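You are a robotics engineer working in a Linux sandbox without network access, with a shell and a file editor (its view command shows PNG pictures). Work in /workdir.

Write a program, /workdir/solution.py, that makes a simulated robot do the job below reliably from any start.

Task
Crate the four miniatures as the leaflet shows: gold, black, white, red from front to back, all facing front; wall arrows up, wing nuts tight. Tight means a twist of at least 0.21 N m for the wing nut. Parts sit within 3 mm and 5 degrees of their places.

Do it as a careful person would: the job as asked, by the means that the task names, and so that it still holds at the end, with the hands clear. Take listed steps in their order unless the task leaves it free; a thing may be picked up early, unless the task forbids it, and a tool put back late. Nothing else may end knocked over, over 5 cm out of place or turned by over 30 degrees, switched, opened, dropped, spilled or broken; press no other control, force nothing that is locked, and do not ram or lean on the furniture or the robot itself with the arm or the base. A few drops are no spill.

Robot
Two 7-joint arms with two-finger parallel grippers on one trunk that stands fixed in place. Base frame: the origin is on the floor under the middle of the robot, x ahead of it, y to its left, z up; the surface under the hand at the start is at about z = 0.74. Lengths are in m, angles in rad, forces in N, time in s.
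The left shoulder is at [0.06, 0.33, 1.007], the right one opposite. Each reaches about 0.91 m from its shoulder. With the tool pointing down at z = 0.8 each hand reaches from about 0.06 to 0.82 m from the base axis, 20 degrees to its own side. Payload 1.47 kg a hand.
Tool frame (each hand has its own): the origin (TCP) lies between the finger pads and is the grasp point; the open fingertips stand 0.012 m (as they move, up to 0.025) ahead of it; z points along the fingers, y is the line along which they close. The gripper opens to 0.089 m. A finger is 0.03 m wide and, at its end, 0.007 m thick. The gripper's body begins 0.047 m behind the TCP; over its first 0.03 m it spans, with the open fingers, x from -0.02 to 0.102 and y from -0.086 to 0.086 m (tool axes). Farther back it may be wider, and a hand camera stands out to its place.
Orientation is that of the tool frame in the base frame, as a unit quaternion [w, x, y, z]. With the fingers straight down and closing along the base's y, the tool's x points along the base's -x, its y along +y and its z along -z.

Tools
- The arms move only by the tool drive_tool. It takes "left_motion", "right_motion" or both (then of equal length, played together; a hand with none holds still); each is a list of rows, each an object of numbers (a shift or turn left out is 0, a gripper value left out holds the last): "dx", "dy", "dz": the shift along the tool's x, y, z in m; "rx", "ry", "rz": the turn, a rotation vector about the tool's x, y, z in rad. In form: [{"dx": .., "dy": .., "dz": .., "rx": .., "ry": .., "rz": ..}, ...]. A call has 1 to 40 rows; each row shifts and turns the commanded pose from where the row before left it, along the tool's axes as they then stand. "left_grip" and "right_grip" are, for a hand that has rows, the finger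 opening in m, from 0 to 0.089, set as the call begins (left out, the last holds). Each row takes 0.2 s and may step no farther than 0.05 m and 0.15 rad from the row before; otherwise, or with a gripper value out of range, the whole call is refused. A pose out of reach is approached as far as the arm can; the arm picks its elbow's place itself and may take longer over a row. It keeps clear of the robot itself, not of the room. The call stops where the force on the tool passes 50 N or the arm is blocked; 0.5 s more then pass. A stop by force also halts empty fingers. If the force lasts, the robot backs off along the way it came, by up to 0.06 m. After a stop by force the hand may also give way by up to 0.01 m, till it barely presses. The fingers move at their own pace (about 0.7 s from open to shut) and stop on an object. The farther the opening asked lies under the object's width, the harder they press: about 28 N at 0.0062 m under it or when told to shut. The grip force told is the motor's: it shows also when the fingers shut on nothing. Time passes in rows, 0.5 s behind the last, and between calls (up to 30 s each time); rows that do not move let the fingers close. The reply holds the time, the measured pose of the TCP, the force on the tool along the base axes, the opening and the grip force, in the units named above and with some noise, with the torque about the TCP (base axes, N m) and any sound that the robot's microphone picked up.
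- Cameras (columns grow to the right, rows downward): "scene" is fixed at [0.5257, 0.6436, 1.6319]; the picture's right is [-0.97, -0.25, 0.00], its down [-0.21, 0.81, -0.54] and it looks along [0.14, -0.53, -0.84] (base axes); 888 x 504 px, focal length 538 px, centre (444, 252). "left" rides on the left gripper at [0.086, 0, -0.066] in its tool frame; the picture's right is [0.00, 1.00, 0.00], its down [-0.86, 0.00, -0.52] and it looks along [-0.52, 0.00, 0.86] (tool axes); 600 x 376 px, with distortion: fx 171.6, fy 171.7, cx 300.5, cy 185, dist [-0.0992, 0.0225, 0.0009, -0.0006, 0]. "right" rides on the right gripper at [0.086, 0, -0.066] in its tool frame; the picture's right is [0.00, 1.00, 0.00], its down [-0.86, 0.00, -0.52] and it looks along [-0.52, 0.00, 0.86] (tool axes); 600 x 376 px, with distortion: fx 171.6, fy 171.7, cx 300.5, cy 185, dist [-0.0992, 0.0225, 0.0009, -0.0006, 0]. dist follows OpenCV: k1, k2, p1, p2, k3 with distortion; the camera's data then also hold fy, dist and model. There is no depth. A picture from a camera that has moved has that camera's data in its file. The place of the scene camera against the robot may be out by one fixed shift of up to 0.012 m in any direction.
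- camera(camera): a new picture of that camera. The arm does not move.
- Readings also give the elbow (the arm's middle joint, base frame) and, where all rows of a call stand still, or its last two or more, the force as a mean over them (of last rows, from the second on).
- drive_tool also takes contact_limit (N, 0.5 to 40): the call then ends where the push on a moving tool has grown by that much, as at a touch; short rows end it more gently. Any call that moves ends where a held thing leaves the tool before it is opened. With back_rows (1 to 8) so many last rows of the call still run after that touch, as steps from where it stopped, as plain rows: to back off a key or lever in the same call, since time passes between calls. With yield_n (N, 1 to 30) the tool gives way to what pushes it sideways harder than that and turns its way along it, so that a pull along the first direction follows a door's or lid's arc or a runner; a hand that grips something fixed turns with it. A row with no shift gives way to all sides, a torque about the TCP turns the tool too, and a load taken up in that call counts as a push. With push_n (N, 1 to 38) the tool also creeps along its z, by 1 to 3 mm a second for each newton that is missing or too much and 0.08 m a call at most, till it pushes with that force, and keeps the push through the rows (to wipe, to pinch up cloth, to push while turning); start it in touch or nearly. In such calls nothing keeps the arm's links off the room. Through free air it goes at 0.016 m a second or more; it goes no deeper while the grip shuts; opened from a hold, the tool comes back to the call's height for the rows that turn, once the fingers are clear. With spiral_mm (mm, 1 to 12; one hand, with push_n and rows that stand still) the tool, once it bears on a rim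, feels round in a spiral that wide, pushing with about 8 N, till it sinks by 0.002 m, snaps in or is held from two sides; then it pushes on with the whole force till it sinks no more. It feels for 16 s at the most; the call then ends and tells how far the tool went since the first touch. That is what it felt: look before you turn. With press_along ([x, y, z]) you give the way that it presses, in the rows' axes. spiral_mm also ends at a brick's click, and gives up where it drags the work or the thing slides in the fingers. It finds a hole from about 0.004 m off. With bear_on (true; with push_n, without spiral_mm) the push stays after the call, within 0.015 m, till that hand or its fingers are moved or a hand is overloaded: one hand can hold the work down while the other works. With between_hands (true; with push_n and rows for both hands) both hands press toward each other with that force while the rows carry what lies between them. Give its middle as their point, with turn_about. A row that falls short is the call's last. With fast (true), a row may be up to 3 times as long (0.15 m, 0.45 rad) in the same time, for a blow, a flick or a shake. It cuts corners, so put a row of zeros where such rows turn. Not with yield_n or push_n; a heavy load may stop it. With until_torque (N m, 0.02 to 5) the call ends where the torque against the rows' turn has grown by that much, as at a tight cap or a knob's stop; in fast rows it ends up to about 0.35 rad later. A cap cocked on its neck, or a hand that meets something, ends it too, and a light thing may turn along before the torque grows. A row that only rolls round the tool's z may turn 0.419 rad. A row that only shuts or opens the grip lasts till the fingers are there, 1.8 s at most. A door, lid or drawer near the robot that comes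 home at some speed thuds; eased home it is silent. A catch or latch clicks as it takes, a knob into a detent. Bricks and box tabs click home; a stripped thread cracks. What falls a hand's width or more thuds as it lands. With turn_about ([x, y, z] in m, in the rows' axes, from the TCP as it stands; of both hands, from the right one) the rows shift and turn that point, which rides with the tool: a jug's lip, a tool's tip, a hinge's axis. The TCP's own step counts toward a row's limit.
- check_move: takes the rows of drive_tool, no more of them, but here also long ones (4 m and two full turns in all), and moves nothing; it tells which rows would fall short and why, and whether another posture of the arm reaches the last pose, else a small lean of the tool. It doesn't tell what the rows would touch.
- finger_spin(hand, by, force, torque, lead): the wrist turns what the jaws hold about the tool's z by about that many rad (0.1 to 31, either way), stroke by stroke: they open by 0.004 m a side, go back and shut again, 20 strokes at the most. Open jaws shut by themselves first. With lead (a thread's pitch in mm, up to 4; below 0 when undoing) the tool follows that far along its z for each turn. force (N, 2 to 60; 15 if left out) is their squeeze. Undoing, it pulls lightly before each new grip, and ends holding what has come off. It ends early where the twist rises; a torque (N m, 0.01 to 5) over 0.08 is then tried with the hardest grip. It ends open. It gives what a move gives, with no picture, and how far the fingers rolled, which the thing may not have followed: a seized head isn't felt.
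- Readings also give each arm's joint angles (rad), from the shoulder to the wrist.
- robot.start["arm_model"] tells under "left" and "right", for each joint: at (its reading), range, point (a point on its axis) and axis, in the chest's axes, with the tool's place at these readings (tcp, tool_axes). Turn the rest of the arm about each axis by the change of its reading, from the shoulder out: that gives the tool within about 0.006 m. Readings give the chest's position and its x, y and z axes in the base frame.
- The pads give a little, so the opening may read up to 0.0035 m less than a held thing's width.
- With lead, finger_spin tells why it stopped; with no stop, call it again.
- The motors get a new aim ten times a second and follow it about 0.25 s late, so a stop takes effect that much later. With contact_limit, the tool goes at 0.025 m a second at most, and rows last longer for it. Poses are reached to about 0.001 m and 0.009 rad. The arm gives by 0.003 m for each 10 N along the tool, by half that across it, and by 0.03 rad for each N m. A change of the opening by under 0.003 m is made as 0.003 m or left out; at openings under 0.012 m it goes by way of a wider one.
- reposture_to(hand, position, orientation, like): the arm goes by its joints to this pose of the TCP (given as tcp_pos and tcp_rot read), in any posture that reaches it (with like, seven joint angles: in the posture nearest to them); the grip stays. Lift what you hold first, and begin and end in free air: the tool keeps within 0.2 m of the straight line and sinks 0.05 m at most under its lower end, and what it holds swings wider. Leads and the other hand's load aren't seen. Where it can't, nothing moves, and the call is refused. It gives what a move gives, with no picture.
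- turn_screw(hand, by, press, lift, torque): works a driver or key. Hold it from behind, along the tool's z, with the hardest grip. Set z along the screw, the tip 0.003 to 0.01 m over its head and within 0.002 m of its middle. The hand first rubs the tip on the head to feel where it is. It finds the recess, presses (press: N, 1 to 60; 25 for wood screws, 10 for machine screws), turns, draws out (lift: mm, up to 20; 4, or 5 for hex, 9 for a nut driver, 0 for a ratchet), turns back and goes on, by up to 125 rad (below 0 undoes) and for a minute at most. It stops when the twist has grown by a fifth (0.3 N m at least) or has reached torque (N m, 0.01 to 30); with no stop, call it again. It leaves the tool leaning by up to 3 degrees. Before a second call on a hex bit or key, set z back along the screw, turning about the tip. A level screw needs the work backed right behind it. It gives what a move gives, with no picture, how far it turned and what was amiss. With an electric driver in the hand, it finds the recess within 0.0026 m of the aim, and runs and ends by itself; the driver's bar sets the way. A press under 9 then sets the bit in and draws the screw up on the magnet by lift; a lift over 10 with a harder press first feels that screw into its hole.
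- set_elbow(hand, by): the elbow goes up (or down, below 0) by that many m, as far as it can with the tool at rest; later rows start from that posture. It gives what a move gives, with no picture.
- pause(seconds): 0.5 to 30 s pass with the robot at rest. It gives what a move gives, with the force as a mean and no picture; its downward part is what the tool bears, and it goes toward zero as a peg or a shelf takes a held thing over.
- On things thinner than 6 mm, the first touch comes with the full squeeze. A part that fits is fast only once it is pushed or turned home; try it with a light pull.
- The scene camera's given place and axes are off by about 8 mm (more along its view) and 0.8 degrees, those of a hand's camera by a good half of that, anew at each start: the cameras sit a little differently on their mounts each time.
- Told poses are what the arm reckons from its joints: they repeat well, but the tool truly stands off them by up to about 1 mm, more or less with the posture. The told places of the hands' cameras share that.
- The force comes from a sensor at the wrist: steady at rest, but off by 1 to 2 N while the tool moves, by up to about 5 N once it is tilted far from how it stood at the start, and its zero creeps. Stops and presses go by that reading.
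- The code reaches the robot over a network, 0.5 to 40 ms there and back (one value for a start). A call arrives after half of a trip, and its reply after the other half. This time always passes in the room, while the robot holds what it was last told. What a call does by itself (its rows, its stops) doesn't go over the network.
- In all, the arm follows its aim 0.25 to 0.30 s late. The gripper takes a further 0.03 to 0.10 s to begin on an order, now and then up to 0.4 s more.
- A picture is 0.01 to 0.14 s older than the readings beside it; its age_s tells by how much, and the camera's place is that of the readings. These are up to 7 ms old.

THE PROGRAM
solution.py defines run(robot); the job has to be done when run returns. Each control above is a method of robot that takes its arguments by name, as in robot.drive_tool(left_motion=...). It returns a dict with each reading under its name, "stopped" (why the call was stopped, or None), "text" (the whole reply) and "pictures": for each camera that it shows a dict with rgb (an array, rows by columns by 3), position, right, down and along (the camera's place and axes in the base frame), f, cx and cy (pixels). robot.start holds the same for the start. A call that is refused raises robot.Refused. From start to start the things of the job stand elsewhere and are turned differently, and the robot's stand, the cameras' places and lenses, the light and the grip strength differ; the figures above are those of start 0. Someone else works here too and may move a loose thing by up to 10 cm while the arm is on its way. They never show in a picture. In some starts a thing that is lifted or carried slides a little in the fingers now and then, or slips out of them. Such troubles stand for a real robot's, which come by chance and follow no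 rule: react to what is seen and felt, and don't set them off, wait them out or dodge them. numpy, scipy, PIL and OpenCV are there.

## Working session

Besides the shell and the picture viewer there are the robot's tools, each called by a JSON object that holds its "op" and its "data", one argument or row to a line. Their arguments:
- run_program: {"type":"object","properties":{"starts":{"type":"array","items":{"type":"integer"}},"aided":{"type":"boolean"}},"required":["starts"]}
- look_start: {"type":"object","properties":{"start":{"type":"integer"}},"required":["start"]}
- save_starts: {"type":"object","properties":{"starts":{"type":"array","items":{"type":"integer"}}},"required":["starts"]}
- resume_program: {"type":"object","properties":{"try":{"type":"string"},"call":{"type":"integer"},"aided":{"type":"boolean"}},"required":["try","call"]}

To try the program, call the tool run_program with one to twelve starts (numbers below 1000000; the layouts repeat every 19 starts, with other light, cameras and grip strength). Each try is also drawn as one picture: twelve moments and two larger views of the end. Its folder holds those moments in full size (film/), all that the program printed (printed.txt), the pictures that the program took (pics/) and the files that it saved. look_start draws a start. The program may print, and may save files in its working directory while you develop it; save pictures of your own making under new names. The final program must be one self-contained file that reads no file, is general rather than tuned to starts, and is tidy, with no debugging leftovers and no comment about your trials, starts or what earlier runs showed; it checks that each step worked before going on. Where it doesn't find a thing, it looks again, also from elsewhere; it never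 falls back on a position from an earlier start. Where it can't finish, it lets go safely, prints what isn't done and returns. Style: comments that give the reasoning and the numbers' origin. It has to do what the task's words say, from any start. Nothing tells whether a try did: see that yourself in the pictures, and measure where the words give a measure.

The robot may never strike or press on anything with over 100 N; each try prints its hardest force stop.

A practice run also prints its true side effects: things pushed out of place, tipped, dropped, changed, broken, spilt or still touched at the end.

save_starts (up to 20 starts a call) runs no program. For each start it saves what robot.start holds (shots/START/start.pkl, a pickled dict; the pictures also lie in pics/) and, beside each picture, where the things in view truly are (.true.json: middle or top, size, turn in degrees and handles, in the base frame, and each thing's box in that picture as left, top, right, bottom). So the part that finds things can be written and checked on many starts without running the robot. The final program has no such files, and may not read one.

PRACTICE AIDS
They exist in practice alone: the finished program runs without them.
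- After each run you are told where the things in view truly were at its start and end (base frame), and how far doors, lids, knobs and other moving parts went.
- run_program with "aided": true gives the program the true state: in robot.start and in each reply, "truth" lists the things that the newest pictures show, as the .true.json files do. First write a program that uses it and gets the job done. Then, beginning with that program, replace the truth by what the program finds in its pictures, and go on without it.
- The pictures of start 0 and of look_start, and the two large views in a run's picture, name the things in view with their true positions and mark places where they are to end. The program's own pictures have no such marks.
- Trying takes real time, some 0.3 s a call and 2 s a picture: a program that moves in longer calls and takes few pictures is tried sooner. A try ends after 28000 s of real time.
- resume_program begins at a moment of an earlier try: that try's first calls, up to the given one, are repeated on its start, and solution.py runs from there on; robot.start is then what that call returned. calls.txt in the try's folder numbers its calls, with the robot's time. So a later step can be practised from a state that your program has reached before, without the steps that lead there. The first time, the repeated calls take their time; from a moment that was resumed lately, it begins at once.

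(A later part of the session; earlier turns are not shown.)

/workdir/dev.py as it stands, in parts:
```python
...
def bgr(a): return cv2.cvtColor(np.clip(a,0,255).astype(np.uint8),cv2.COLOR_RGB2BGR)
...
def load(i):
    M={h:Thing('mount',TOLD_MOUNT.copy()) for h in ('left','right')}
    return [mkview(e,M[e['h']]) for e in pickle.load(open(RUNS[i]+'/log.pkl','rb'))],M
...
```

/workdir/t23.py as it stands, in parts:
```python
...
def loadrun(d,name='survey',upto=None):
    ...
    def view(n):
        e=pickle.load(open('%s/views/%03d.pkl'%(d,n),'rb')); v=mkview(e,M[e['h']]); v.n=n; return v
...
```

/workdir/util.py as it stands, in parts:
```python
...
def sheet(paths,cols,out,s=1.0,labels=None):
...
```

{"op": "run_program", "data": {
  "starts": [54,55,56,62,64,65,66,67,72,60],
  "aided": true
}}

```text
start 54: the program ran to its end; ended at 221 s after 120 calls; force stops 0; side effects: none; picture: runs/024_start54/film.png
truly, at the start (base frame, m): gold framed miniature middle [0.617, 0.27, 0.794], turned -90.0 degrees; crate wall middle [0.697, 0.435, 0.805], turned -90.0 degrees; black framed miniature middle [0.457, 0.27, 0.794], turned -90.0 degrees; crate wall middle [0.617, 0.435, 0.805], turned -90.0 degrees; white framed miniature middle [0.697, 0.27, 0.794], turned -90.0 degrees; crate wall middle [0.537, 0.435, 0.805], turned -90.0 degrees; red framed miniature middle [0.537, 0.27, 0.794], turned -90.0 degrees; crate wall middle [0.457, 0.435, 0.805], turned -90.0 degrees; black foam comb middle [0.492, -0.05, 0.762], turned -90.0 degrees; blue foam comb middle [0.682, -0.044, 0.761], turned -97.0 degrees; lid batten middle [0.499, 0.085, 0.755], turned 0.0 degrees; black foam comb middle [0.492, -0.108, 0.762], turned -90.0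 degrees; blue foam comb middle [0.657, -0.108, 0.761], turned -90.0 degrees; lid batten middle [0.447, 0.085, 0.755], turned 0.0 degrees; crate lid middle [0.604, -0.26, 0.763], turned 175.0 degrees; wing nut middle [0.477, -0.17, 0.758], turned 0.0 degrees
truly, at the end (base frame, m): gold framed miniature middle [0.617, 0.27, 0.794], turned -90.0 degrees; crate wall middle [0.697, 0.435, 0.805], turned -90.0 degrees; black framed miniature middle [0.619, 0.077, 0.826], turned -90.0 degrees; crate wall middle [0.578, 0.435, 0.804], turned -90.0 degrees; white framed miniature middle [0.697, 0.27, 0.794], turned -90.0 degrees; crate wall middle [0.534, 0.435, 0.805], turned -90.0 degrees; red framed miniature middle [0.537, 0.27, 0.794], turned -90.0 degrees; crate wall middle [0.457, 0.435, 0.805], turned -90.0 degrees; black foam comb middle [0.635, 0.044, 0.784], turned -90.0 degrees; blue foam comb middle [0.682, -0.044, 0.761], turned -97.0 degrees; lid batten middle [0.499, 0.085, 0.755], turned 0.0 degrees; black foam comb middle [0.635, 0.125, 0.784], turned -90.0 degrees; blue foam comb middle [0.657, -0.108, 0.761], turned -90.0 degrees; lid batten middle [0.447, 0.085, 0.755], turned 0.0 degrees; crate lid middle [0.604, -0.26, 0.763], turned 175.0 degrees; wing nut middle [0.477, -0.17, 0.758], turned 0.0 degrees

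start 55: the program ran to its end; ended at 260 s after 137 calls; force stops 0; side effects: none; picture: runs/024_start55/film.png
truly, at the start (base frame, m): gold framed miniature middle [0.567, 0.22, 0.794], turned -90.0 degrees; crate wall middle [0.647, 0.385, 0.805], turned -90.0 degrees; black framed miniature middle [0.407, 0.22, 0.794], turned -90.0 degrees; crate wall middle [0.567, 0.385, 0.805], turned -90.0 degrees; white framed miniature middle [0.647, 0.22, 0.794], turned -90.0 degrees; crate wall middle [0.487, 0.385, 0.805], turned -90.0 degrees; red framed miniature middle [0.487, 0.22, 0.794], turned -90.0 degrees; crate wall middle [0.407, 0.385, 0.805], turned -90.0 degrees; black foam comb middle [0.442, -0.1, 0.762], turned -90.0 degrees; blue foam comb middle [0.607, -0.1, 0.761], turned -90.0 degrees; lid batten middle [0.449, 0.035, 0.755], turned 0.0 degrees; black foam comb middle [0.356, -0.262, 0.761], turned -21.0 degrees; blue foam comb middle [0.562, -0.197, 0.761], turned -54.0 degrees; lid batten middle [0.397, 0.035, 0.755], turned 0.0 degrees; crate lid middle [0.581, -0.411, 0.762], turned 113.0 degrees; wing nut middle [0.427, -0.22, 0.758], turned 0.0 degrees
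truly, at the end (base frame, m): gold framed miniature middle [0.567, 0.22, 0.794], turned -90.0 degrees; crate wall middle [0.647, 0.385, 0.805], turned -90.0 degrees; black framed miniature middle [0.407, 0.218, 0.794], turned -90.0 degrees; crate wall middle [0.567, 0.385, 0.805], turned -90.0 degrees; white framed miniature middle [0.602, 0.035, 0.826], turned -90.0 degrees; crate wall middle [0.487, 0.385, 0.805], turned -90.0 degrees; red framed miniature middle [0.487, 0.22, 0.794], turned -90.0 degrees; crate wall middle [0.407, 0.385, 0.805], turned -90.0 degrees; black foam comb middle [0.585, 0.075, 0.784], turned -90.0 degrees; blue foam comb middle [0.607, -0.1, 0.761], turned -90.0 degrees; lid batten middle [0.449, 0.035, 0.755], turned 0.0 degrees; black foam comb middle [0.586, -0.005, 0.784], turned -90.0 degrees; blue foam comb middle [0.562, -0.197, 0.761], turned -54.0 degrees; lid batten middle [0.397, 0.035, 0.755], turned 0.0 degrees; crate lid middle [0.581, -0.411, 0.762], turned 113.0 degrees; wing nut middle [0.427, -0.22, 0.758], turned 0.0 degrees

start 56: the program ran to its end; ended at 323 s after 166 calls; force stops 0; side effects: none; picture: runs/024_start56/film.png
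truly, at the start (base frame, m): gold framed miniature middle [0.617, 0.27, 0.794], turned -90.0 degrees; crate wall middle [0.697, 0.435, 0.805], turned -90.0 degrees; black framed miniature middle [0.457, 0.27, 0.794], turned -90.0 degrees; crate wall middle [0.617, 0.435, 0.805], turned -90.0 degrees; white framed miniature middle [0.697, 0.27, 0.794], turned -90.0 degrees; crate wall middle [0.537, 0.435, 0.805], turned -90.0 degrees; red framed miniature middle [0.537, 0.27, 0.794], turned -90.0 degrees; crate wall middle [0.457, 0.435, 0.805], turned -90.0 degrees; black foam comb middle [0.492, -0.05, 0.762], turned -90.0 degrees; blue foam comb middle [0.657, -0.05, 0.761], turned -90.0 degrees; lid batten middle [0.499, 0.085, 0.755], turned 0.0 degrees; black foam comb middle [0.492, -0.108, 0.762], turned -90.0 degrees; blue foam comb middle [0.692, -0.118, 0.761], turned -91.0 degrees; lid batten middle [0.403, 0.165, 0.753], turned -170.0 degrees; crate lid middle [0.711, -0.309, 0.763], turned -110.0 degrees; wing nut middle [0.478, -0.203, 0.755], turned 69.0 degrees
truly, at the end (base frame, m): gold framed miniature middle [0.617, 0.27, 0.794], turned -90.0 degrees; crate wall middle [0.697, 0.435, 0.805], turned -90.0 degrees; black framed miniature middle [0.619, 0.087, 0.826], turned -90.0 degrees; crate wall middle [0.617, 0.435, 0.805], turned -90.0 degrees; white framed miniature middle [0.652, 0.086, 0.826], turned -90.0 degrees; crate wall middle [0.537, 0.435, 0.805], turned -90.0 degrees; red framed miniature middle [0.537, 0.269, 0.794], turned -90.0 degrees; crate wall middle [0.457, 0.436, 0.805], turned -90.0 degrees; black foam comb middle [0.635, 0.045, 0.784], turned -90.0 degrees; blue foam comb middle [0.657, -0.05, 0.761], turned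 -90.0 degrees; lid batten middle [0.499, 0.085, 0.755], turned 0.0 degrees; black foam comb middle [0.636, 0.125, 0.784], turned -90.0 degrees; blue foam comb middle [0.692, -0.118, 0.761], turned -91.0 degrees; lid batten middle [0.403, 0.165, 0.753], turned -170.0 degrees; crate lid middle [0.711, -0.309, 0.763], turned -110.0 degrees; wing nut middle [0.478, -0.203, 0.755], turned 69.0 degrees

start 62: the program ran to its end; ended at 382 s after 183 calls; force stops 0; side effects: none; picture: runs/024_start62/film.png
truly, at the start (base frame, m): gold framed miniature middle [0.467, 0.27, 0.794], turned -90.0 degrees; crate wall middle [0.547, 0.435, 0.805], turned -90.0 degrees; black framed miniature middle [0.307, 0.27, 0.794], turned -90.0 degrees; crate wall middle [0.467, 0.435, 0.805], turned -90.0 degrees; white framed miniature middle [0.547, 0.27, 0.794], turned -90.0 degrees; crate wall middle [0.387, 0.435, 0.805], turned -90.0 degrees; red framed miniature middle [0.387, 0.27, 0.794], turned -90.0 degrees; crate wall middle [0.307, 0.435, 0.805], turned -90.0 degrees; black foam comb middle [0.356, 0.002, 0.762], turned 11.0 degrees; blue foam comb middle [0.507, -0.05, 0.761], turned -90.0 degrees; lid batten middle [0.344, 0.193, 0.755], turned -2.0 degrees; black foam comb middle [0.245, -0.308, 0.759], turned 165.0 degrees; blue foam comb middle [0.583, -0.114, 0.761], turned -113.0 degrees; lid batten middle [0.297, 0.085, 0.755], turned 0.0 degrees; crate lid middle [0.48, -0.302, 0.763], turned 125.0 degrees; wing nut middle [0.327, -0.17, 0.758], turned 0.0 degrees
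truly, at the end (base frame, m): gold framed miniature middle [0.467, 0.27, 0.794], turned -90.0 degrees; crate wall middle [0.547, 0.435, 0.805], turned -90.0 degrees; black framed miniature middle [0.469, 0.085, 0.826], turned -90.0 degrees; crate wall middle [0.467, 0.433, 0.805], turned -90.0 degrees; white framed miniature middle [0.501, 0.085, 0.826], turned -90.0 degrees; crate wall middle [0.387, 0.435, 0.805], turned -90.0 degrees; red framed miniature middle [0.547, 0.272, 0.769], turned 83.0 degrees; crate wall middle [0.307, 0.435, 0.805], turned -90.0 degrees; black foam comb middle [0.485, 0.045, 0.784], turned -90.0 degrees; blue foam comb middle [0.507, -0.05, 0.761], turned -90.0 degrees; lid batten middle [0.344, 0.193, 0.755], turned -2.0 degrees; black foam comb middle [0.485, 0.125, 0.784], turned -90.0 degrees; blue foam comb middle [0.583, -0.114, 0.761], turned -113.0 degrees; lid batten middle [0.297, 0.085, 0.755], turned 0.0 degrees; crate lid middle [0.48, -0.302, 0.763], turned 125.0 degrees; wing nut middle [0.327, -0.17, 0.758], turned 0.0 degrees

start 64: the program ran to its end; ended at 304 s after 162 calls; force stops 0; side effects: none; picture: runs/024_start64/film.png
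truly, at the start (base frame, m): gold framed miniature middle [0.617, 0.22, 0.794], turned -90.0 degrees; crate wall middle [0.697, 0.385, 0.805], turned -90.0 degrees; black framed miniature middle [0.457, 0.22, 0.794], turned -90.0 degrees; crate wall middle [0.617, 0.385, 0.805], turned -90.0 degrees; white framed miniature middle [0.697, 0.22, 0.794], turned -90.0 degrees; crate wall middle [0.537, 0.385, 0.805], turned -90.0 degrees; red framed miniature middle [0.537, 0.22, 0.794], turned -90.0 degrees; crate wall middle [0.457, 0.385, 0.805], turned -90.0 degrees; black foam comb middle [0.492, -0.1, 0.762], turned -90.0 degrees; blue foam comb middle [0.657, -0.1, 0.761], turned -90.0 degrees; lid batten middle [0.499, 0.035, 0.755], turned 0.0 degrees; black foam comb middle [0.492, -0.158, 0.762], turned -90.0 degrees; blue foam comb middle [0.657, -0.158, 0.761], turned -90.0 degrees; lid batten middle [0.447, 0.035, 0.755], turned 0.0 degrees; crate lid middle [0.716, -0.33, 0.763], turned 103.0 degrees; wing nut middle [0.583, -0.402, 0.748], turned -106.0 degrees
truly, at the end (base frame, m): gold framed miniature middle [0.617, 0.22, 0.794], turned -90.0 degrees; crate wall middle [0.697, 0.385, 0.805], turned -90.0 degrees; black framed miniature middle [0.619, 0.035, 0.826], turned -90.0 degrees; crate wall middle [0.617, 0.385, 0.805], turned -90.0 degrees; white framed miniature middle [0.673, 0.062, 0.829], turned -89.0 degrees; crate wall middle [0.537, 0.385, 0.805], turned -90.0 degrees; red framed miniature middle [0.537, 0.22, 0.794], turned -90.0 degrees; crate wall middle [0.457, 0.382, 0.805], turned -90.0 degrees; black foam comb middle [0.636, -0.005, 0.784], turned -90.0 degrees; blue foam comb middle [0.657, -0.1, 0.761], turned -90.0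 degrees; lid batten middle [0.499, 0.035, 0.755], turned 0.0 degrees; black foam comb middle [0.634, 0.075, 0.784], turned -90.0 degrees; blue foam comb middle [0.657, -0.158, 0.761], turned -90.0 degrees; lid batten middle [0.447, 0.035, 0.755], turned 0.0 degrees; crate lid middle [0.716, -0.33, 0.763], turned 103.0 degrees; wing nut middle [0.583, -0.402, 0.748], turned -106.0 degrees

start 65: the program ran to its end; ended at 330 s after 163 calls; force stops 0; side effects: none; picture: runs/024_start65/film.png
truly, at the start (base frame, m): gold framed miniature middle [0.467, 0.22, 0.794], turned -90.0 degrees; crate wall middle [0.547, 0.385, 0.805], turned -90.0 degrees; black framed miniature middle [0.307, 0.22, 0.794], turned -90.0 degrees; crate wall middle [0.467, 0.385, 0.805], turned -90.0 degrees; white framed miniature middle [0.547, 0.22, 0.794], turned -90.0 degrees; crate wall middle [0.387, 0.385, 0.805], turned -90.0 degrees; red framed miniature middle [0.387, 0.22, 0.794], turned -90.0 degrees; crate wall middle [0.307, 0.385, 0.805], turned -90.0 degrees; black foam comb middle [0.342, -0.1, 0.762], turned -90.0 degrees; blue foam comb middle [0.507, -0.1, 0.761], turned -90.0 degrees; lid batten middle [0.349, 0.035, 0.755], turned 0.0 degrees; black foam comb middle [0.342, -0.158, 0.762], turned -90.0 degrees; blue foam comb middle [0.5, -0.177, 0.761], turned 94.0 degrees; lid batten middle [0.275, 0.224, 0.755], turned -179.0 degrees; crate lid middle [0.492, -0.326, 0.763], turned -102.0 degrees; wing nut middle [0.331, -0.426, 0.747], turned 81.0 degrees
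truly, at the end (base frame, m): gold framed miniature middle [0.437, 0.037, 0.826], turned -89.0 degrees; crate wall middle [0.547, 0.385, 0.805], turned -90.0 degrees; black framed miniature middle [0.307, 0.22, 0.794], turned -90.0 degrees; crate wall middle [0.467, 0.384, 0.805], turned -90.0 degrees; white framed miniature middle [0.547, 0.22, 0.794], turned -90.0 degrees; crate wall middle [0.387, 0.385, 0.805], turned -90.0 degrees; red framed miniature middle [0.533, 0.035, 0.826], turned -89.0 degrees; crate wall middle [0.307, 0.385, 0.805], turned -90.0 degrees; black foam comb middle [0.486, -0.005, 0.784], turned -90.0 degrees; blue foam comb middle [0.507, -0.1, 0.761], turned -90.0 degrees; lid batten middle [0.349, 0.035, 0.755], turned 0.0 degrees; black foam comb middle [0.484, 0.076, 0.784], turned -90.0 degrees; blue foam comb middle [0.5, -0.177, 0.761], turned 94.0 degrees; lid batten middle [0.275, 0.224, 0.755], turned -179.0 degrees; crate lid middle [0.492, -0.326, 0.763], turned -102.0 degrees; wing nut middle [0.331, -0.426, 0.747], turned 81.0 degrees

start 66: the program ran to its end; ended at 207 s after 107 calls; force stops 0; side effects: none; picture: runs/024_start66/film.png
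truly, at the start (base frame, m): gold framed miniature middle [0.667, 0.27, 0.794], turned -90.0 degrees; crate wall middle [0.747, 0.435, 0.805], turned -90.0 degrees; black framed miniature middle [0.507, 0.27, 0.794], turned -90.0 degrees; crate wall middle [0.667, 0.435, 0.805], turned -90.0 degrees; white framed miniature middle [0.747, 0.27, 0.794], turned -90.0 degrees; crate wall middle [0.587, 0.435, 0.805], turned -90.0 degrees; red framed miniature middle [0.587, 0.27, 0.794], turned -90.0 degrees; crate wall middle [0.507, 0.435, 0.805], turned -90.0 degrees; black foam comb middle [0.542, -0.05, 0.762], turned -90.0 degrees; blue foam comb middle [0.707, -0.05, 0.761], turned -90.0 degrees; lid batten middle [0.54, 0.101, 0.755], turned 166.0 degrees; black foam comb middle [0.542, -0.108, 0.762], turned -90.0 degrees; blue foam comb middle [0.501, -0.321, 0.761], turned 17.0 degrees; lid batten middle [0.475, 0.075, 0.755], turned -1.0 degrees; crate lid middle [0.782, -0.266, 0.763], turned -149.0 degrees; wing nut middle [0.575, -0.176, 0.756], turned 94.0 degrees
truly, at the end (base frame, m): gold framed miniature middle [0.667, 0.27, 0.794], turned -90.0 degrees; crate wall middle [0.747, 0.435, 0.805], turned -90.0 degrees; black framed miniature middle [0.507, 0.27, 0.794], turned -90.0 degrees; crate wall middle [0.667, 0.438, 0.805], turned -90.0 degrees; white framed miniature middle [0.747, 0.27, 0.794], turned -90.0 degrees; crate wall middle [0.587, 0.435, 0.805], turned -90.0 degrees; red framed miniature middle [0.587, 0.275, 0.794], turned -90.0 degrees; crate wall middle [0.507, 0.435, 0.805], turned -90.0 degrees; black foam comb middle [0.685, 0.045, 0.784], turned -90.0 degrees; blue foam comb middle [0.707, -0.05, 0.761], turned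 -90.0 degrees; lid batten middle [0.54, 0.101, 0.755], turned 166.0 degrees; black foam comb middle [0.685, 0.125, 0.784], turned -90.0 degrees; blue foam comb middle [0.501, -0.321, 0.761], turned 17.0 degrees; lid batten middle [0.475, 0.075, 0.755], turned -1.0 degrees; crate lid middle [0.782, -0.266, 0.763], turned -149.0 degrees; wing nut middle [0.575, -0.174, 0.755], turned 94.0 degrees

start 67: the program ran to its end; ended at 267 s after 141 calls; force stops 0; side effects: none; picture: runs/024_start67/film.png
truly, at the start (base frame, m): gold framed miniature middle [0.517, 0.22, 0.794], turned -90.0 degrees; crate wall middle [0.597, 0.385, 0.805], turned -90.0 degrees; black framed miniature middle [0.357, 0.22, 0.794], turned -90.0 degrees; crate wall middle [0.517, 0.385, 0.805], turned -90.0 degrees; white framed miniature middle [0.597, 0.22, 0.794], turned -90.0 degrees; crate wall middle [0.437, 0.385, 0.805], turned -90.0 degrees; red framed miniature middle [0.437, 0.22, 0.794], turned -90.0 degrees; crate wall middle [0.357, 0.385, 0.805], turned -90.0 degrees; black foam comb middle [0.392, -0.1, 0.762], turned -90.0 degrees; blue foam comb middle [0.557, -0.1, 0.761], turned -90.0 degrees; lid batten middle [0.399, 0.035, 0.755], turned 0.0 degrees; black foam comb middle [0.392, -0.158, 0.762], turned -90.0 degrees; blue foam comb middle [0.557, -0.158, 0.761], turned -90.0 degrees; lid batten middle [0.304, 0.111, 0.752], turned 173.0 degrees; crate lid middle [0.518, -0.389, 0.763], turned -100.0 degrees; wing nut middle [0.488, -0.223, 0.756], turned 170.0 degrees
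truly, at the end (base frame, m): gold framed miniature middle [0.487, 0.035, 0.826], turned -90.0 degrees; crate wall middle [0.597, 0.385, 0.805], turned -90.0 degrees; black framed miniature middle [0.357, 0.22, 0.794], turned -90.0 degrees; crate wall middle [0.517, 0.385, 0.805], turned -90.0 degrees; white framed miniature middle [0.597, 0.22, 0.794], turned -90.0 degrees; crate wall middle [0.437, 0.385, 0.805], turned -90.0 degrees; red framed miniature middle [0.437, 0.22, 0.794], turned -90.0 degrees; crate wall middle [0.357, 0.384, 0.805], turned -90.0 degrees; black foam comb middle [0.535, -0.005, 0.784], turned -90.0 degrees; blue foam comb middle [0.557, -0.1, 0.761], turned -90.0 degrees; lid batten middle [0.399, 0.035, 0.755], turned 0.0 degrees; black foam comb middle [0.535, 0.075, 0.784], turned -90.0 degrees; blue foam comb middle [0.557, -0.158, 0.761], turned -90.0 degrees; lid batten middle [0.304, 0.111, 0.752], turned 173.0 degrees; crate lid middle [0.518, -0.389, 0.763], turned -100.0 degrees; wing nut middle [0.49, -0.224, 0.755], turned 170.0 degrees

start 72: the program ran to its end; ended at 376 s after 182 calls; force stops 0; side effects: none; picture: runs/024_start72/film.png
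truly, at the start (base frame, m): gold framed miniature middle [0.567, 0.27, 0.794], turned -90.0 degrees; crate wall middle [0.647, 0.435, 0.805], turned -90.0 degrees; black framed miniature middle [0.407, 0.27, 0.794], turned -90.0 degrees; crate wall middle [0.567, 0.435, 0.805], turned -90.0 degrees; white framed miniature middle [0.647, 0.27, 0.794], turned -90.0 degrees; crate wall middle [0.487, 0.435, 0.805], turned -90.0 degrees; red framed miniature middle [0.487, 0.27, 0.794], turned -90.0 degrees; crate wall middle [0.407, 0.435, 0.805], turned -90.0 degrees; black foam comb middle [0.442, -0.05, 0.762], turned -90.0 degrees; blue foam comb middle [0.656, -0.059, 0.761], turned -93.0 degrees; lid batten middle [0.471, 0.097, 0.755], turned 179.0 degrees; black foam comb middle [0.331, -0.143, 0.753], turned 8.0 degrees; blue foam comb middle [0.607, -0.108, 0.761], turned -90.0 degrees; lid batten middle [0.397, 0.085, 0.755], turned 0.0 degrees; crate lid middle [0.637, -0.244, 0.763], turned 16.0 degrees; wing nut middle [0.441, -0.199, 0.756], turned -151.0 degrees
truly, at the end (base frame, m): gold framed miniature middle [0.558, 0.183, 0.822], turned -89.0 degrees; crate wall middle [0.647, 0.435, 0.805], turned -90.0 degrees; black framed miniature middle [0.407, 0.27, 0.794], turned -90.0 degrees; crate wall middle [0.567, 0.435, 0.805], turned -90.0 degrees; white framed miniature middle [0.647, 0.27, 0.794], turned -90.0 degrees; crate wall middle [0.487, 0.435, 0.805], turned -90.0 degrees; red framed miniature middle [0.487, 0.27, 0.794], turned -90.0 degrees; crate wall middle [0.407, 0.444, 0.805], turned -90.0 degrees; black foam comb middle [0.585, 0.125, 0.784], turned -90.0 degrees; blue foam comb middle [0.656, -0.059, 0.761], turned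 -93.0 degrees; lid batten middle [0.471, 0.097, 0.755], turned 179.0 degrees; black foam comb middle [0.585, 0.046, 0.784], turned -90.0 degrees; blue foam comb middle [0.607, -0.108, 0.761], turned -90.0 degrees; lid batten middle [0.397, 0.085, 0.755], turned 0.0 degrees; crate lid middle [0.637, -0.244, 0.763], turned 16.0 degrees; wing nut middle [0.443, -0.197, 0.755], turned -151.0 degrees

start 60: the program ran to its end; ended at 205 s after 123 calls; force stops 0; side effects: none; picture: runs/024_start60/film.png
truly, at the start (base frame, m): gold framed miniature middle [0.467, 0.17, 0.794], turned -90.0 degrees; crate wall middle [0.547, 0.335, 0.805], turned -90.0 degrees; black framed miniature middle [0.307, 0.17, 0.794], turned -90.0 degrees; crate wall middle [0.467, 0.335, 0.805], turned -90.0 degrees; white framed miniature middle [0.547, 0.17, 0.794], turned -90.0 degrees; crate wall middle [0.387, 0.335, 0.805], turned -90.0 degrees; red framed miniature middle [0.387, 0.17, 0.794], turned -90.0 degrees; crate wall middle [0.307, 0.335, 0.805], turned -90.0 degrees; black foam comb middle [0.342, -0.15, 0.762], turned -90.0 degrees; blue foam comb middle [0.507, -0.15, 0.761], turned -90.0 degrees; lid batten middle [0.349, -0.015, 0.755], turned 0.0 degrees; black foam comb middle [0.265, -0.362, 0.762], turned -166.0 degrees; blue foam comb middle [0.507, -0.208, 0.761], turned -90.0 degrees; lid batten middle [0.297, -0.015, 0.755], turned 0.0 degrees; crate lid middle [0.487, -0.345, 0.763], turned -90.0 degrees; wing nut middle [0.431, -0.471, 0.747], turned -83.0 degrees
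truly, at the end (base frame, m): gold framed miniature middle [0.467, 0.17, 0.794], turned -90.0 degrees; crate wall middle [0.547, 0.335, 0.805], turned -90.0 degrees; black framed miniature middle [0.307, 0.168, 0.794], turned -90.0 degrees; crate wall middle [0.467, 0.335, 0.805], turned -90.0 degrees; white framed miniature middle [0.547, 0.17, 0.794], turned -90.0 degrees; crate wall middle [0.387, 0.335, 0.805], turned -90.0 degrees; red framed miniature middle [0.387, 0.17, 0.794], turned -90.0 degrees; crate wall middle [0.309, 0.343, 0.805], turned -90.0 degrees; black foam comb middle [0.486, 0.026, 0.784], turned -90.0 degrees; blue foam comb middle [0.507, -0.15, 0.761], turned -90.0 degrees; lid batten middle [0.349, -0.015, 0.755], turned 0.0 degrees; black foam comb middle [0.485, -0.055, 0.784], turned -90.0 degrees; blue foam comb middle [0.507, -0.208, 0.761], turned -90.0 degrees; lid batten middle [0.297, -0.015, 0.755], turned 0.0 degrees; crate lid middle [0.487, -0.345, 0.763], turned -90.0 degrees; wing nut middle [0.431, -0.471, 0.747], turned -83.0 degrees
```

```bash
cd /workdir; cat > t28.py <<'E'
from t23 import *
def loaddrop(p):
    d,name=os.path.split(p); s,M,T,view=loadrun(d,name[:-4]); return s,T,[view(n) for n in s['views']]
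if __name__=='__main__':
    ims=[];L=[]
    for a in sys.argv[1:]:
        r,k=a.split(':'); s,T,V=loaddrop(glob.glob('runs/%s*start%s/drop_%s.pkl'%(r[:3],r[4:6],r[6]))[0])
        for j in k: ims.append(bgr(V[int(j)].rgb)); L.append(r+' '+j)
    sheet(ims,3,'v/a.png',0.8,L)
E
python t28.py 024_54a:13 024_62b:03 024_64b:04 024_72b:023; grep -h -E "DROP|Error|TROUBLE|REFUSED" runs/024_*/log.txt | cut -c16-110 | awk 'NR<30' | grep -v DROP;  python -c "
import pickle; print(pickle.load(open('runs/024_start72/drop_b.pkl','rb'))['truth'][0])"
```

```text
 REFUSED [-1.92 -1.08 -0.08  2.89  0.39  1.74 -2.3 ] [ 2.06 -1.14  0.    2.9  -0.41  1.84  2.39
 REFUSED [-1.92 -1.08 -0.08  2.89  0.39  1.74 -2.3 ] [ 0.07 -1.11 -0.04  2.89 -0.01  1.79  0.05
 REFUSED [-1.92 -1.08 -0.08  2.89  0.39  1.74 -2.3 ] [-0.92 -1.1  -0.06  2.89  0.19  1.77 -1.12
 REFUSED [-1.92 -1.08 -0.08  2.89  0.39  1.74 -2.3 ] [-1.42 -1.09 -0.07  2.89  0.29  1.76 -1.71
 REFUSED [-1.92 -1.08 -0.08  2.89  0.39  1.74 -2.3 ] [-1.67 -1.09 -0.07  2.89  0.34  1.75 -2.  
 REFUSED [-1.86 -1.08 -0.11  2.78  0.38  1.83 -2.22] [ 2.06 -1.14  0.    2.9  -0.41  1.84  2.39
 REFUSED [-1.86 -1.08 -0.11  2.78  0.38  1.83 -2.22] [ 0.1  -1.11 -0.06  2.84 -0.02  1.83  0.09
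 REFUSED [-1.86 -1.08 -0.11  2.78  0.38  1.83 -2.22] [-0.88 -1.09 -0.08  2.81  0.18  1.83 -1.07
 REFUSED [-1.86 -1.08 -0.11  2.78  0.38  1.83 -2.22] [-1.37 -1.09 -0.1   2.79  0.28  1.83 -1.64
 REFUSED [-1.65 -1.08 -0.09  2.79  0.34  1.83 -1.95] [-1.37 -1.09 -0.1   2.79  0.28  1.83 -1.64
 REFUSED [-1.62 -1.06 -0.1   2.67  0.34  1.92 -1.9 ] [ 2.06 -1.14  0.    2.9  -0.41  1.84  2.39
 REFUSED [-1.62 -1.06 -0.1   2.67  0.34  1.92 -1.9 ] [ 0.22 -1.1  -0.05  2.78 -0.03  1.88  0.25
 REFUSED [-0.71 -1.08 -0.07  2.73  0.16  1.9  -0.84] [ 0.22 -1.1  -0.05  2.78 -0.03  1.88  0.25
 REFUSED [-0.71 -1.08 -0.07  2.73  0.16  1.9  -0.84] [-0.25 -1.09 -0.06  2.76  0.06  1.89 -0.29
 REFUSED [-0.47 -1.09 -0.06  2.74  0.11  1.89 -0.55] [-0.25 -1.09 -0.06  2.76  0.06  1.89 -0.29
 TROUBLE the black comb has left the fingers ['stopped in row 18 (left hand): the held thing le
{'name': 'gold framed miniature', 'centre': [0.558, 0.183, 0.822], 'size': [0.132, 0.013, 0.09], 'yaw': -89.0, 'tilt': 32, 'foot_top_z': [0.749, 0.895]}
```

View /workdir/v/a.png

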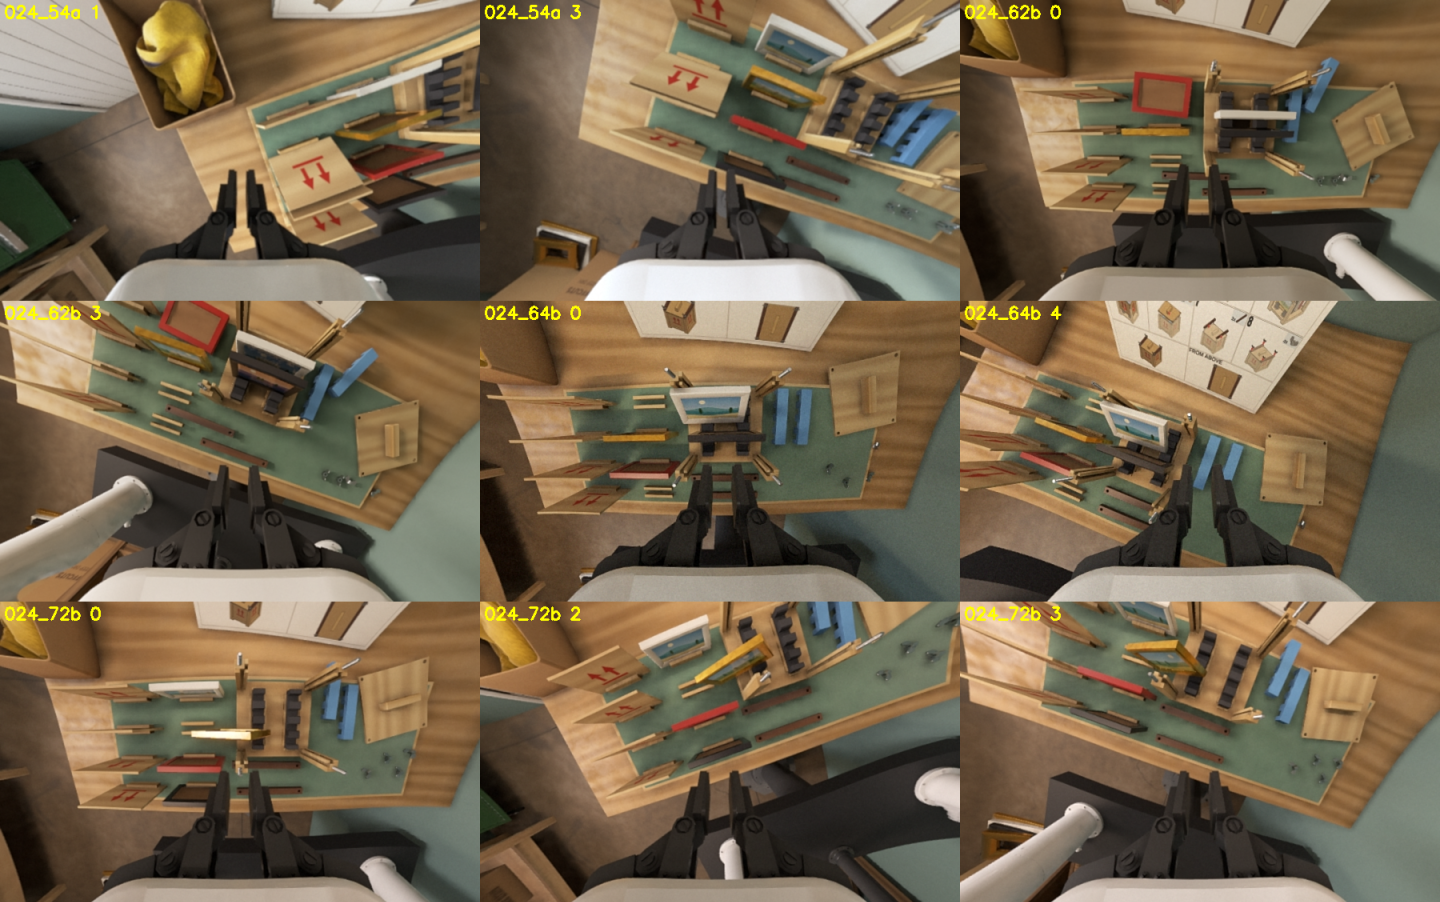

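```bash
cd /workdir; grep -h REFUSED runs/024_*/log.txt | sed 's/.*\] //' | sed 's/[0-9.]\+/N/g' | sort | uniq -c | cut -c1-330; grep -c REFUSED runs/024_*/log.txt | tr '\n' ' '; python -c "
import cv2; print(cv2.__version__); print(cv2.createLineSegmentDetector())"
```

```text
     15 it found no way there; nothing moved
runs/024_start54/log.txt:0 runs/024_start55/log.txt:0 runs/024_start56/log.txt:0 runs/024_start60/log.txt:15 runs/024_start62/log.txt:0 runs/024_start64/log.txt:0 runs/024_start65/log.txt:0 runs/024_start66/log.txt:0 runs/024_start67/log.txt:0 runs/024_start72/log.txt:0 4.12.0
< cv2.LineSegmentDetector 0x7fa934258c10>
```

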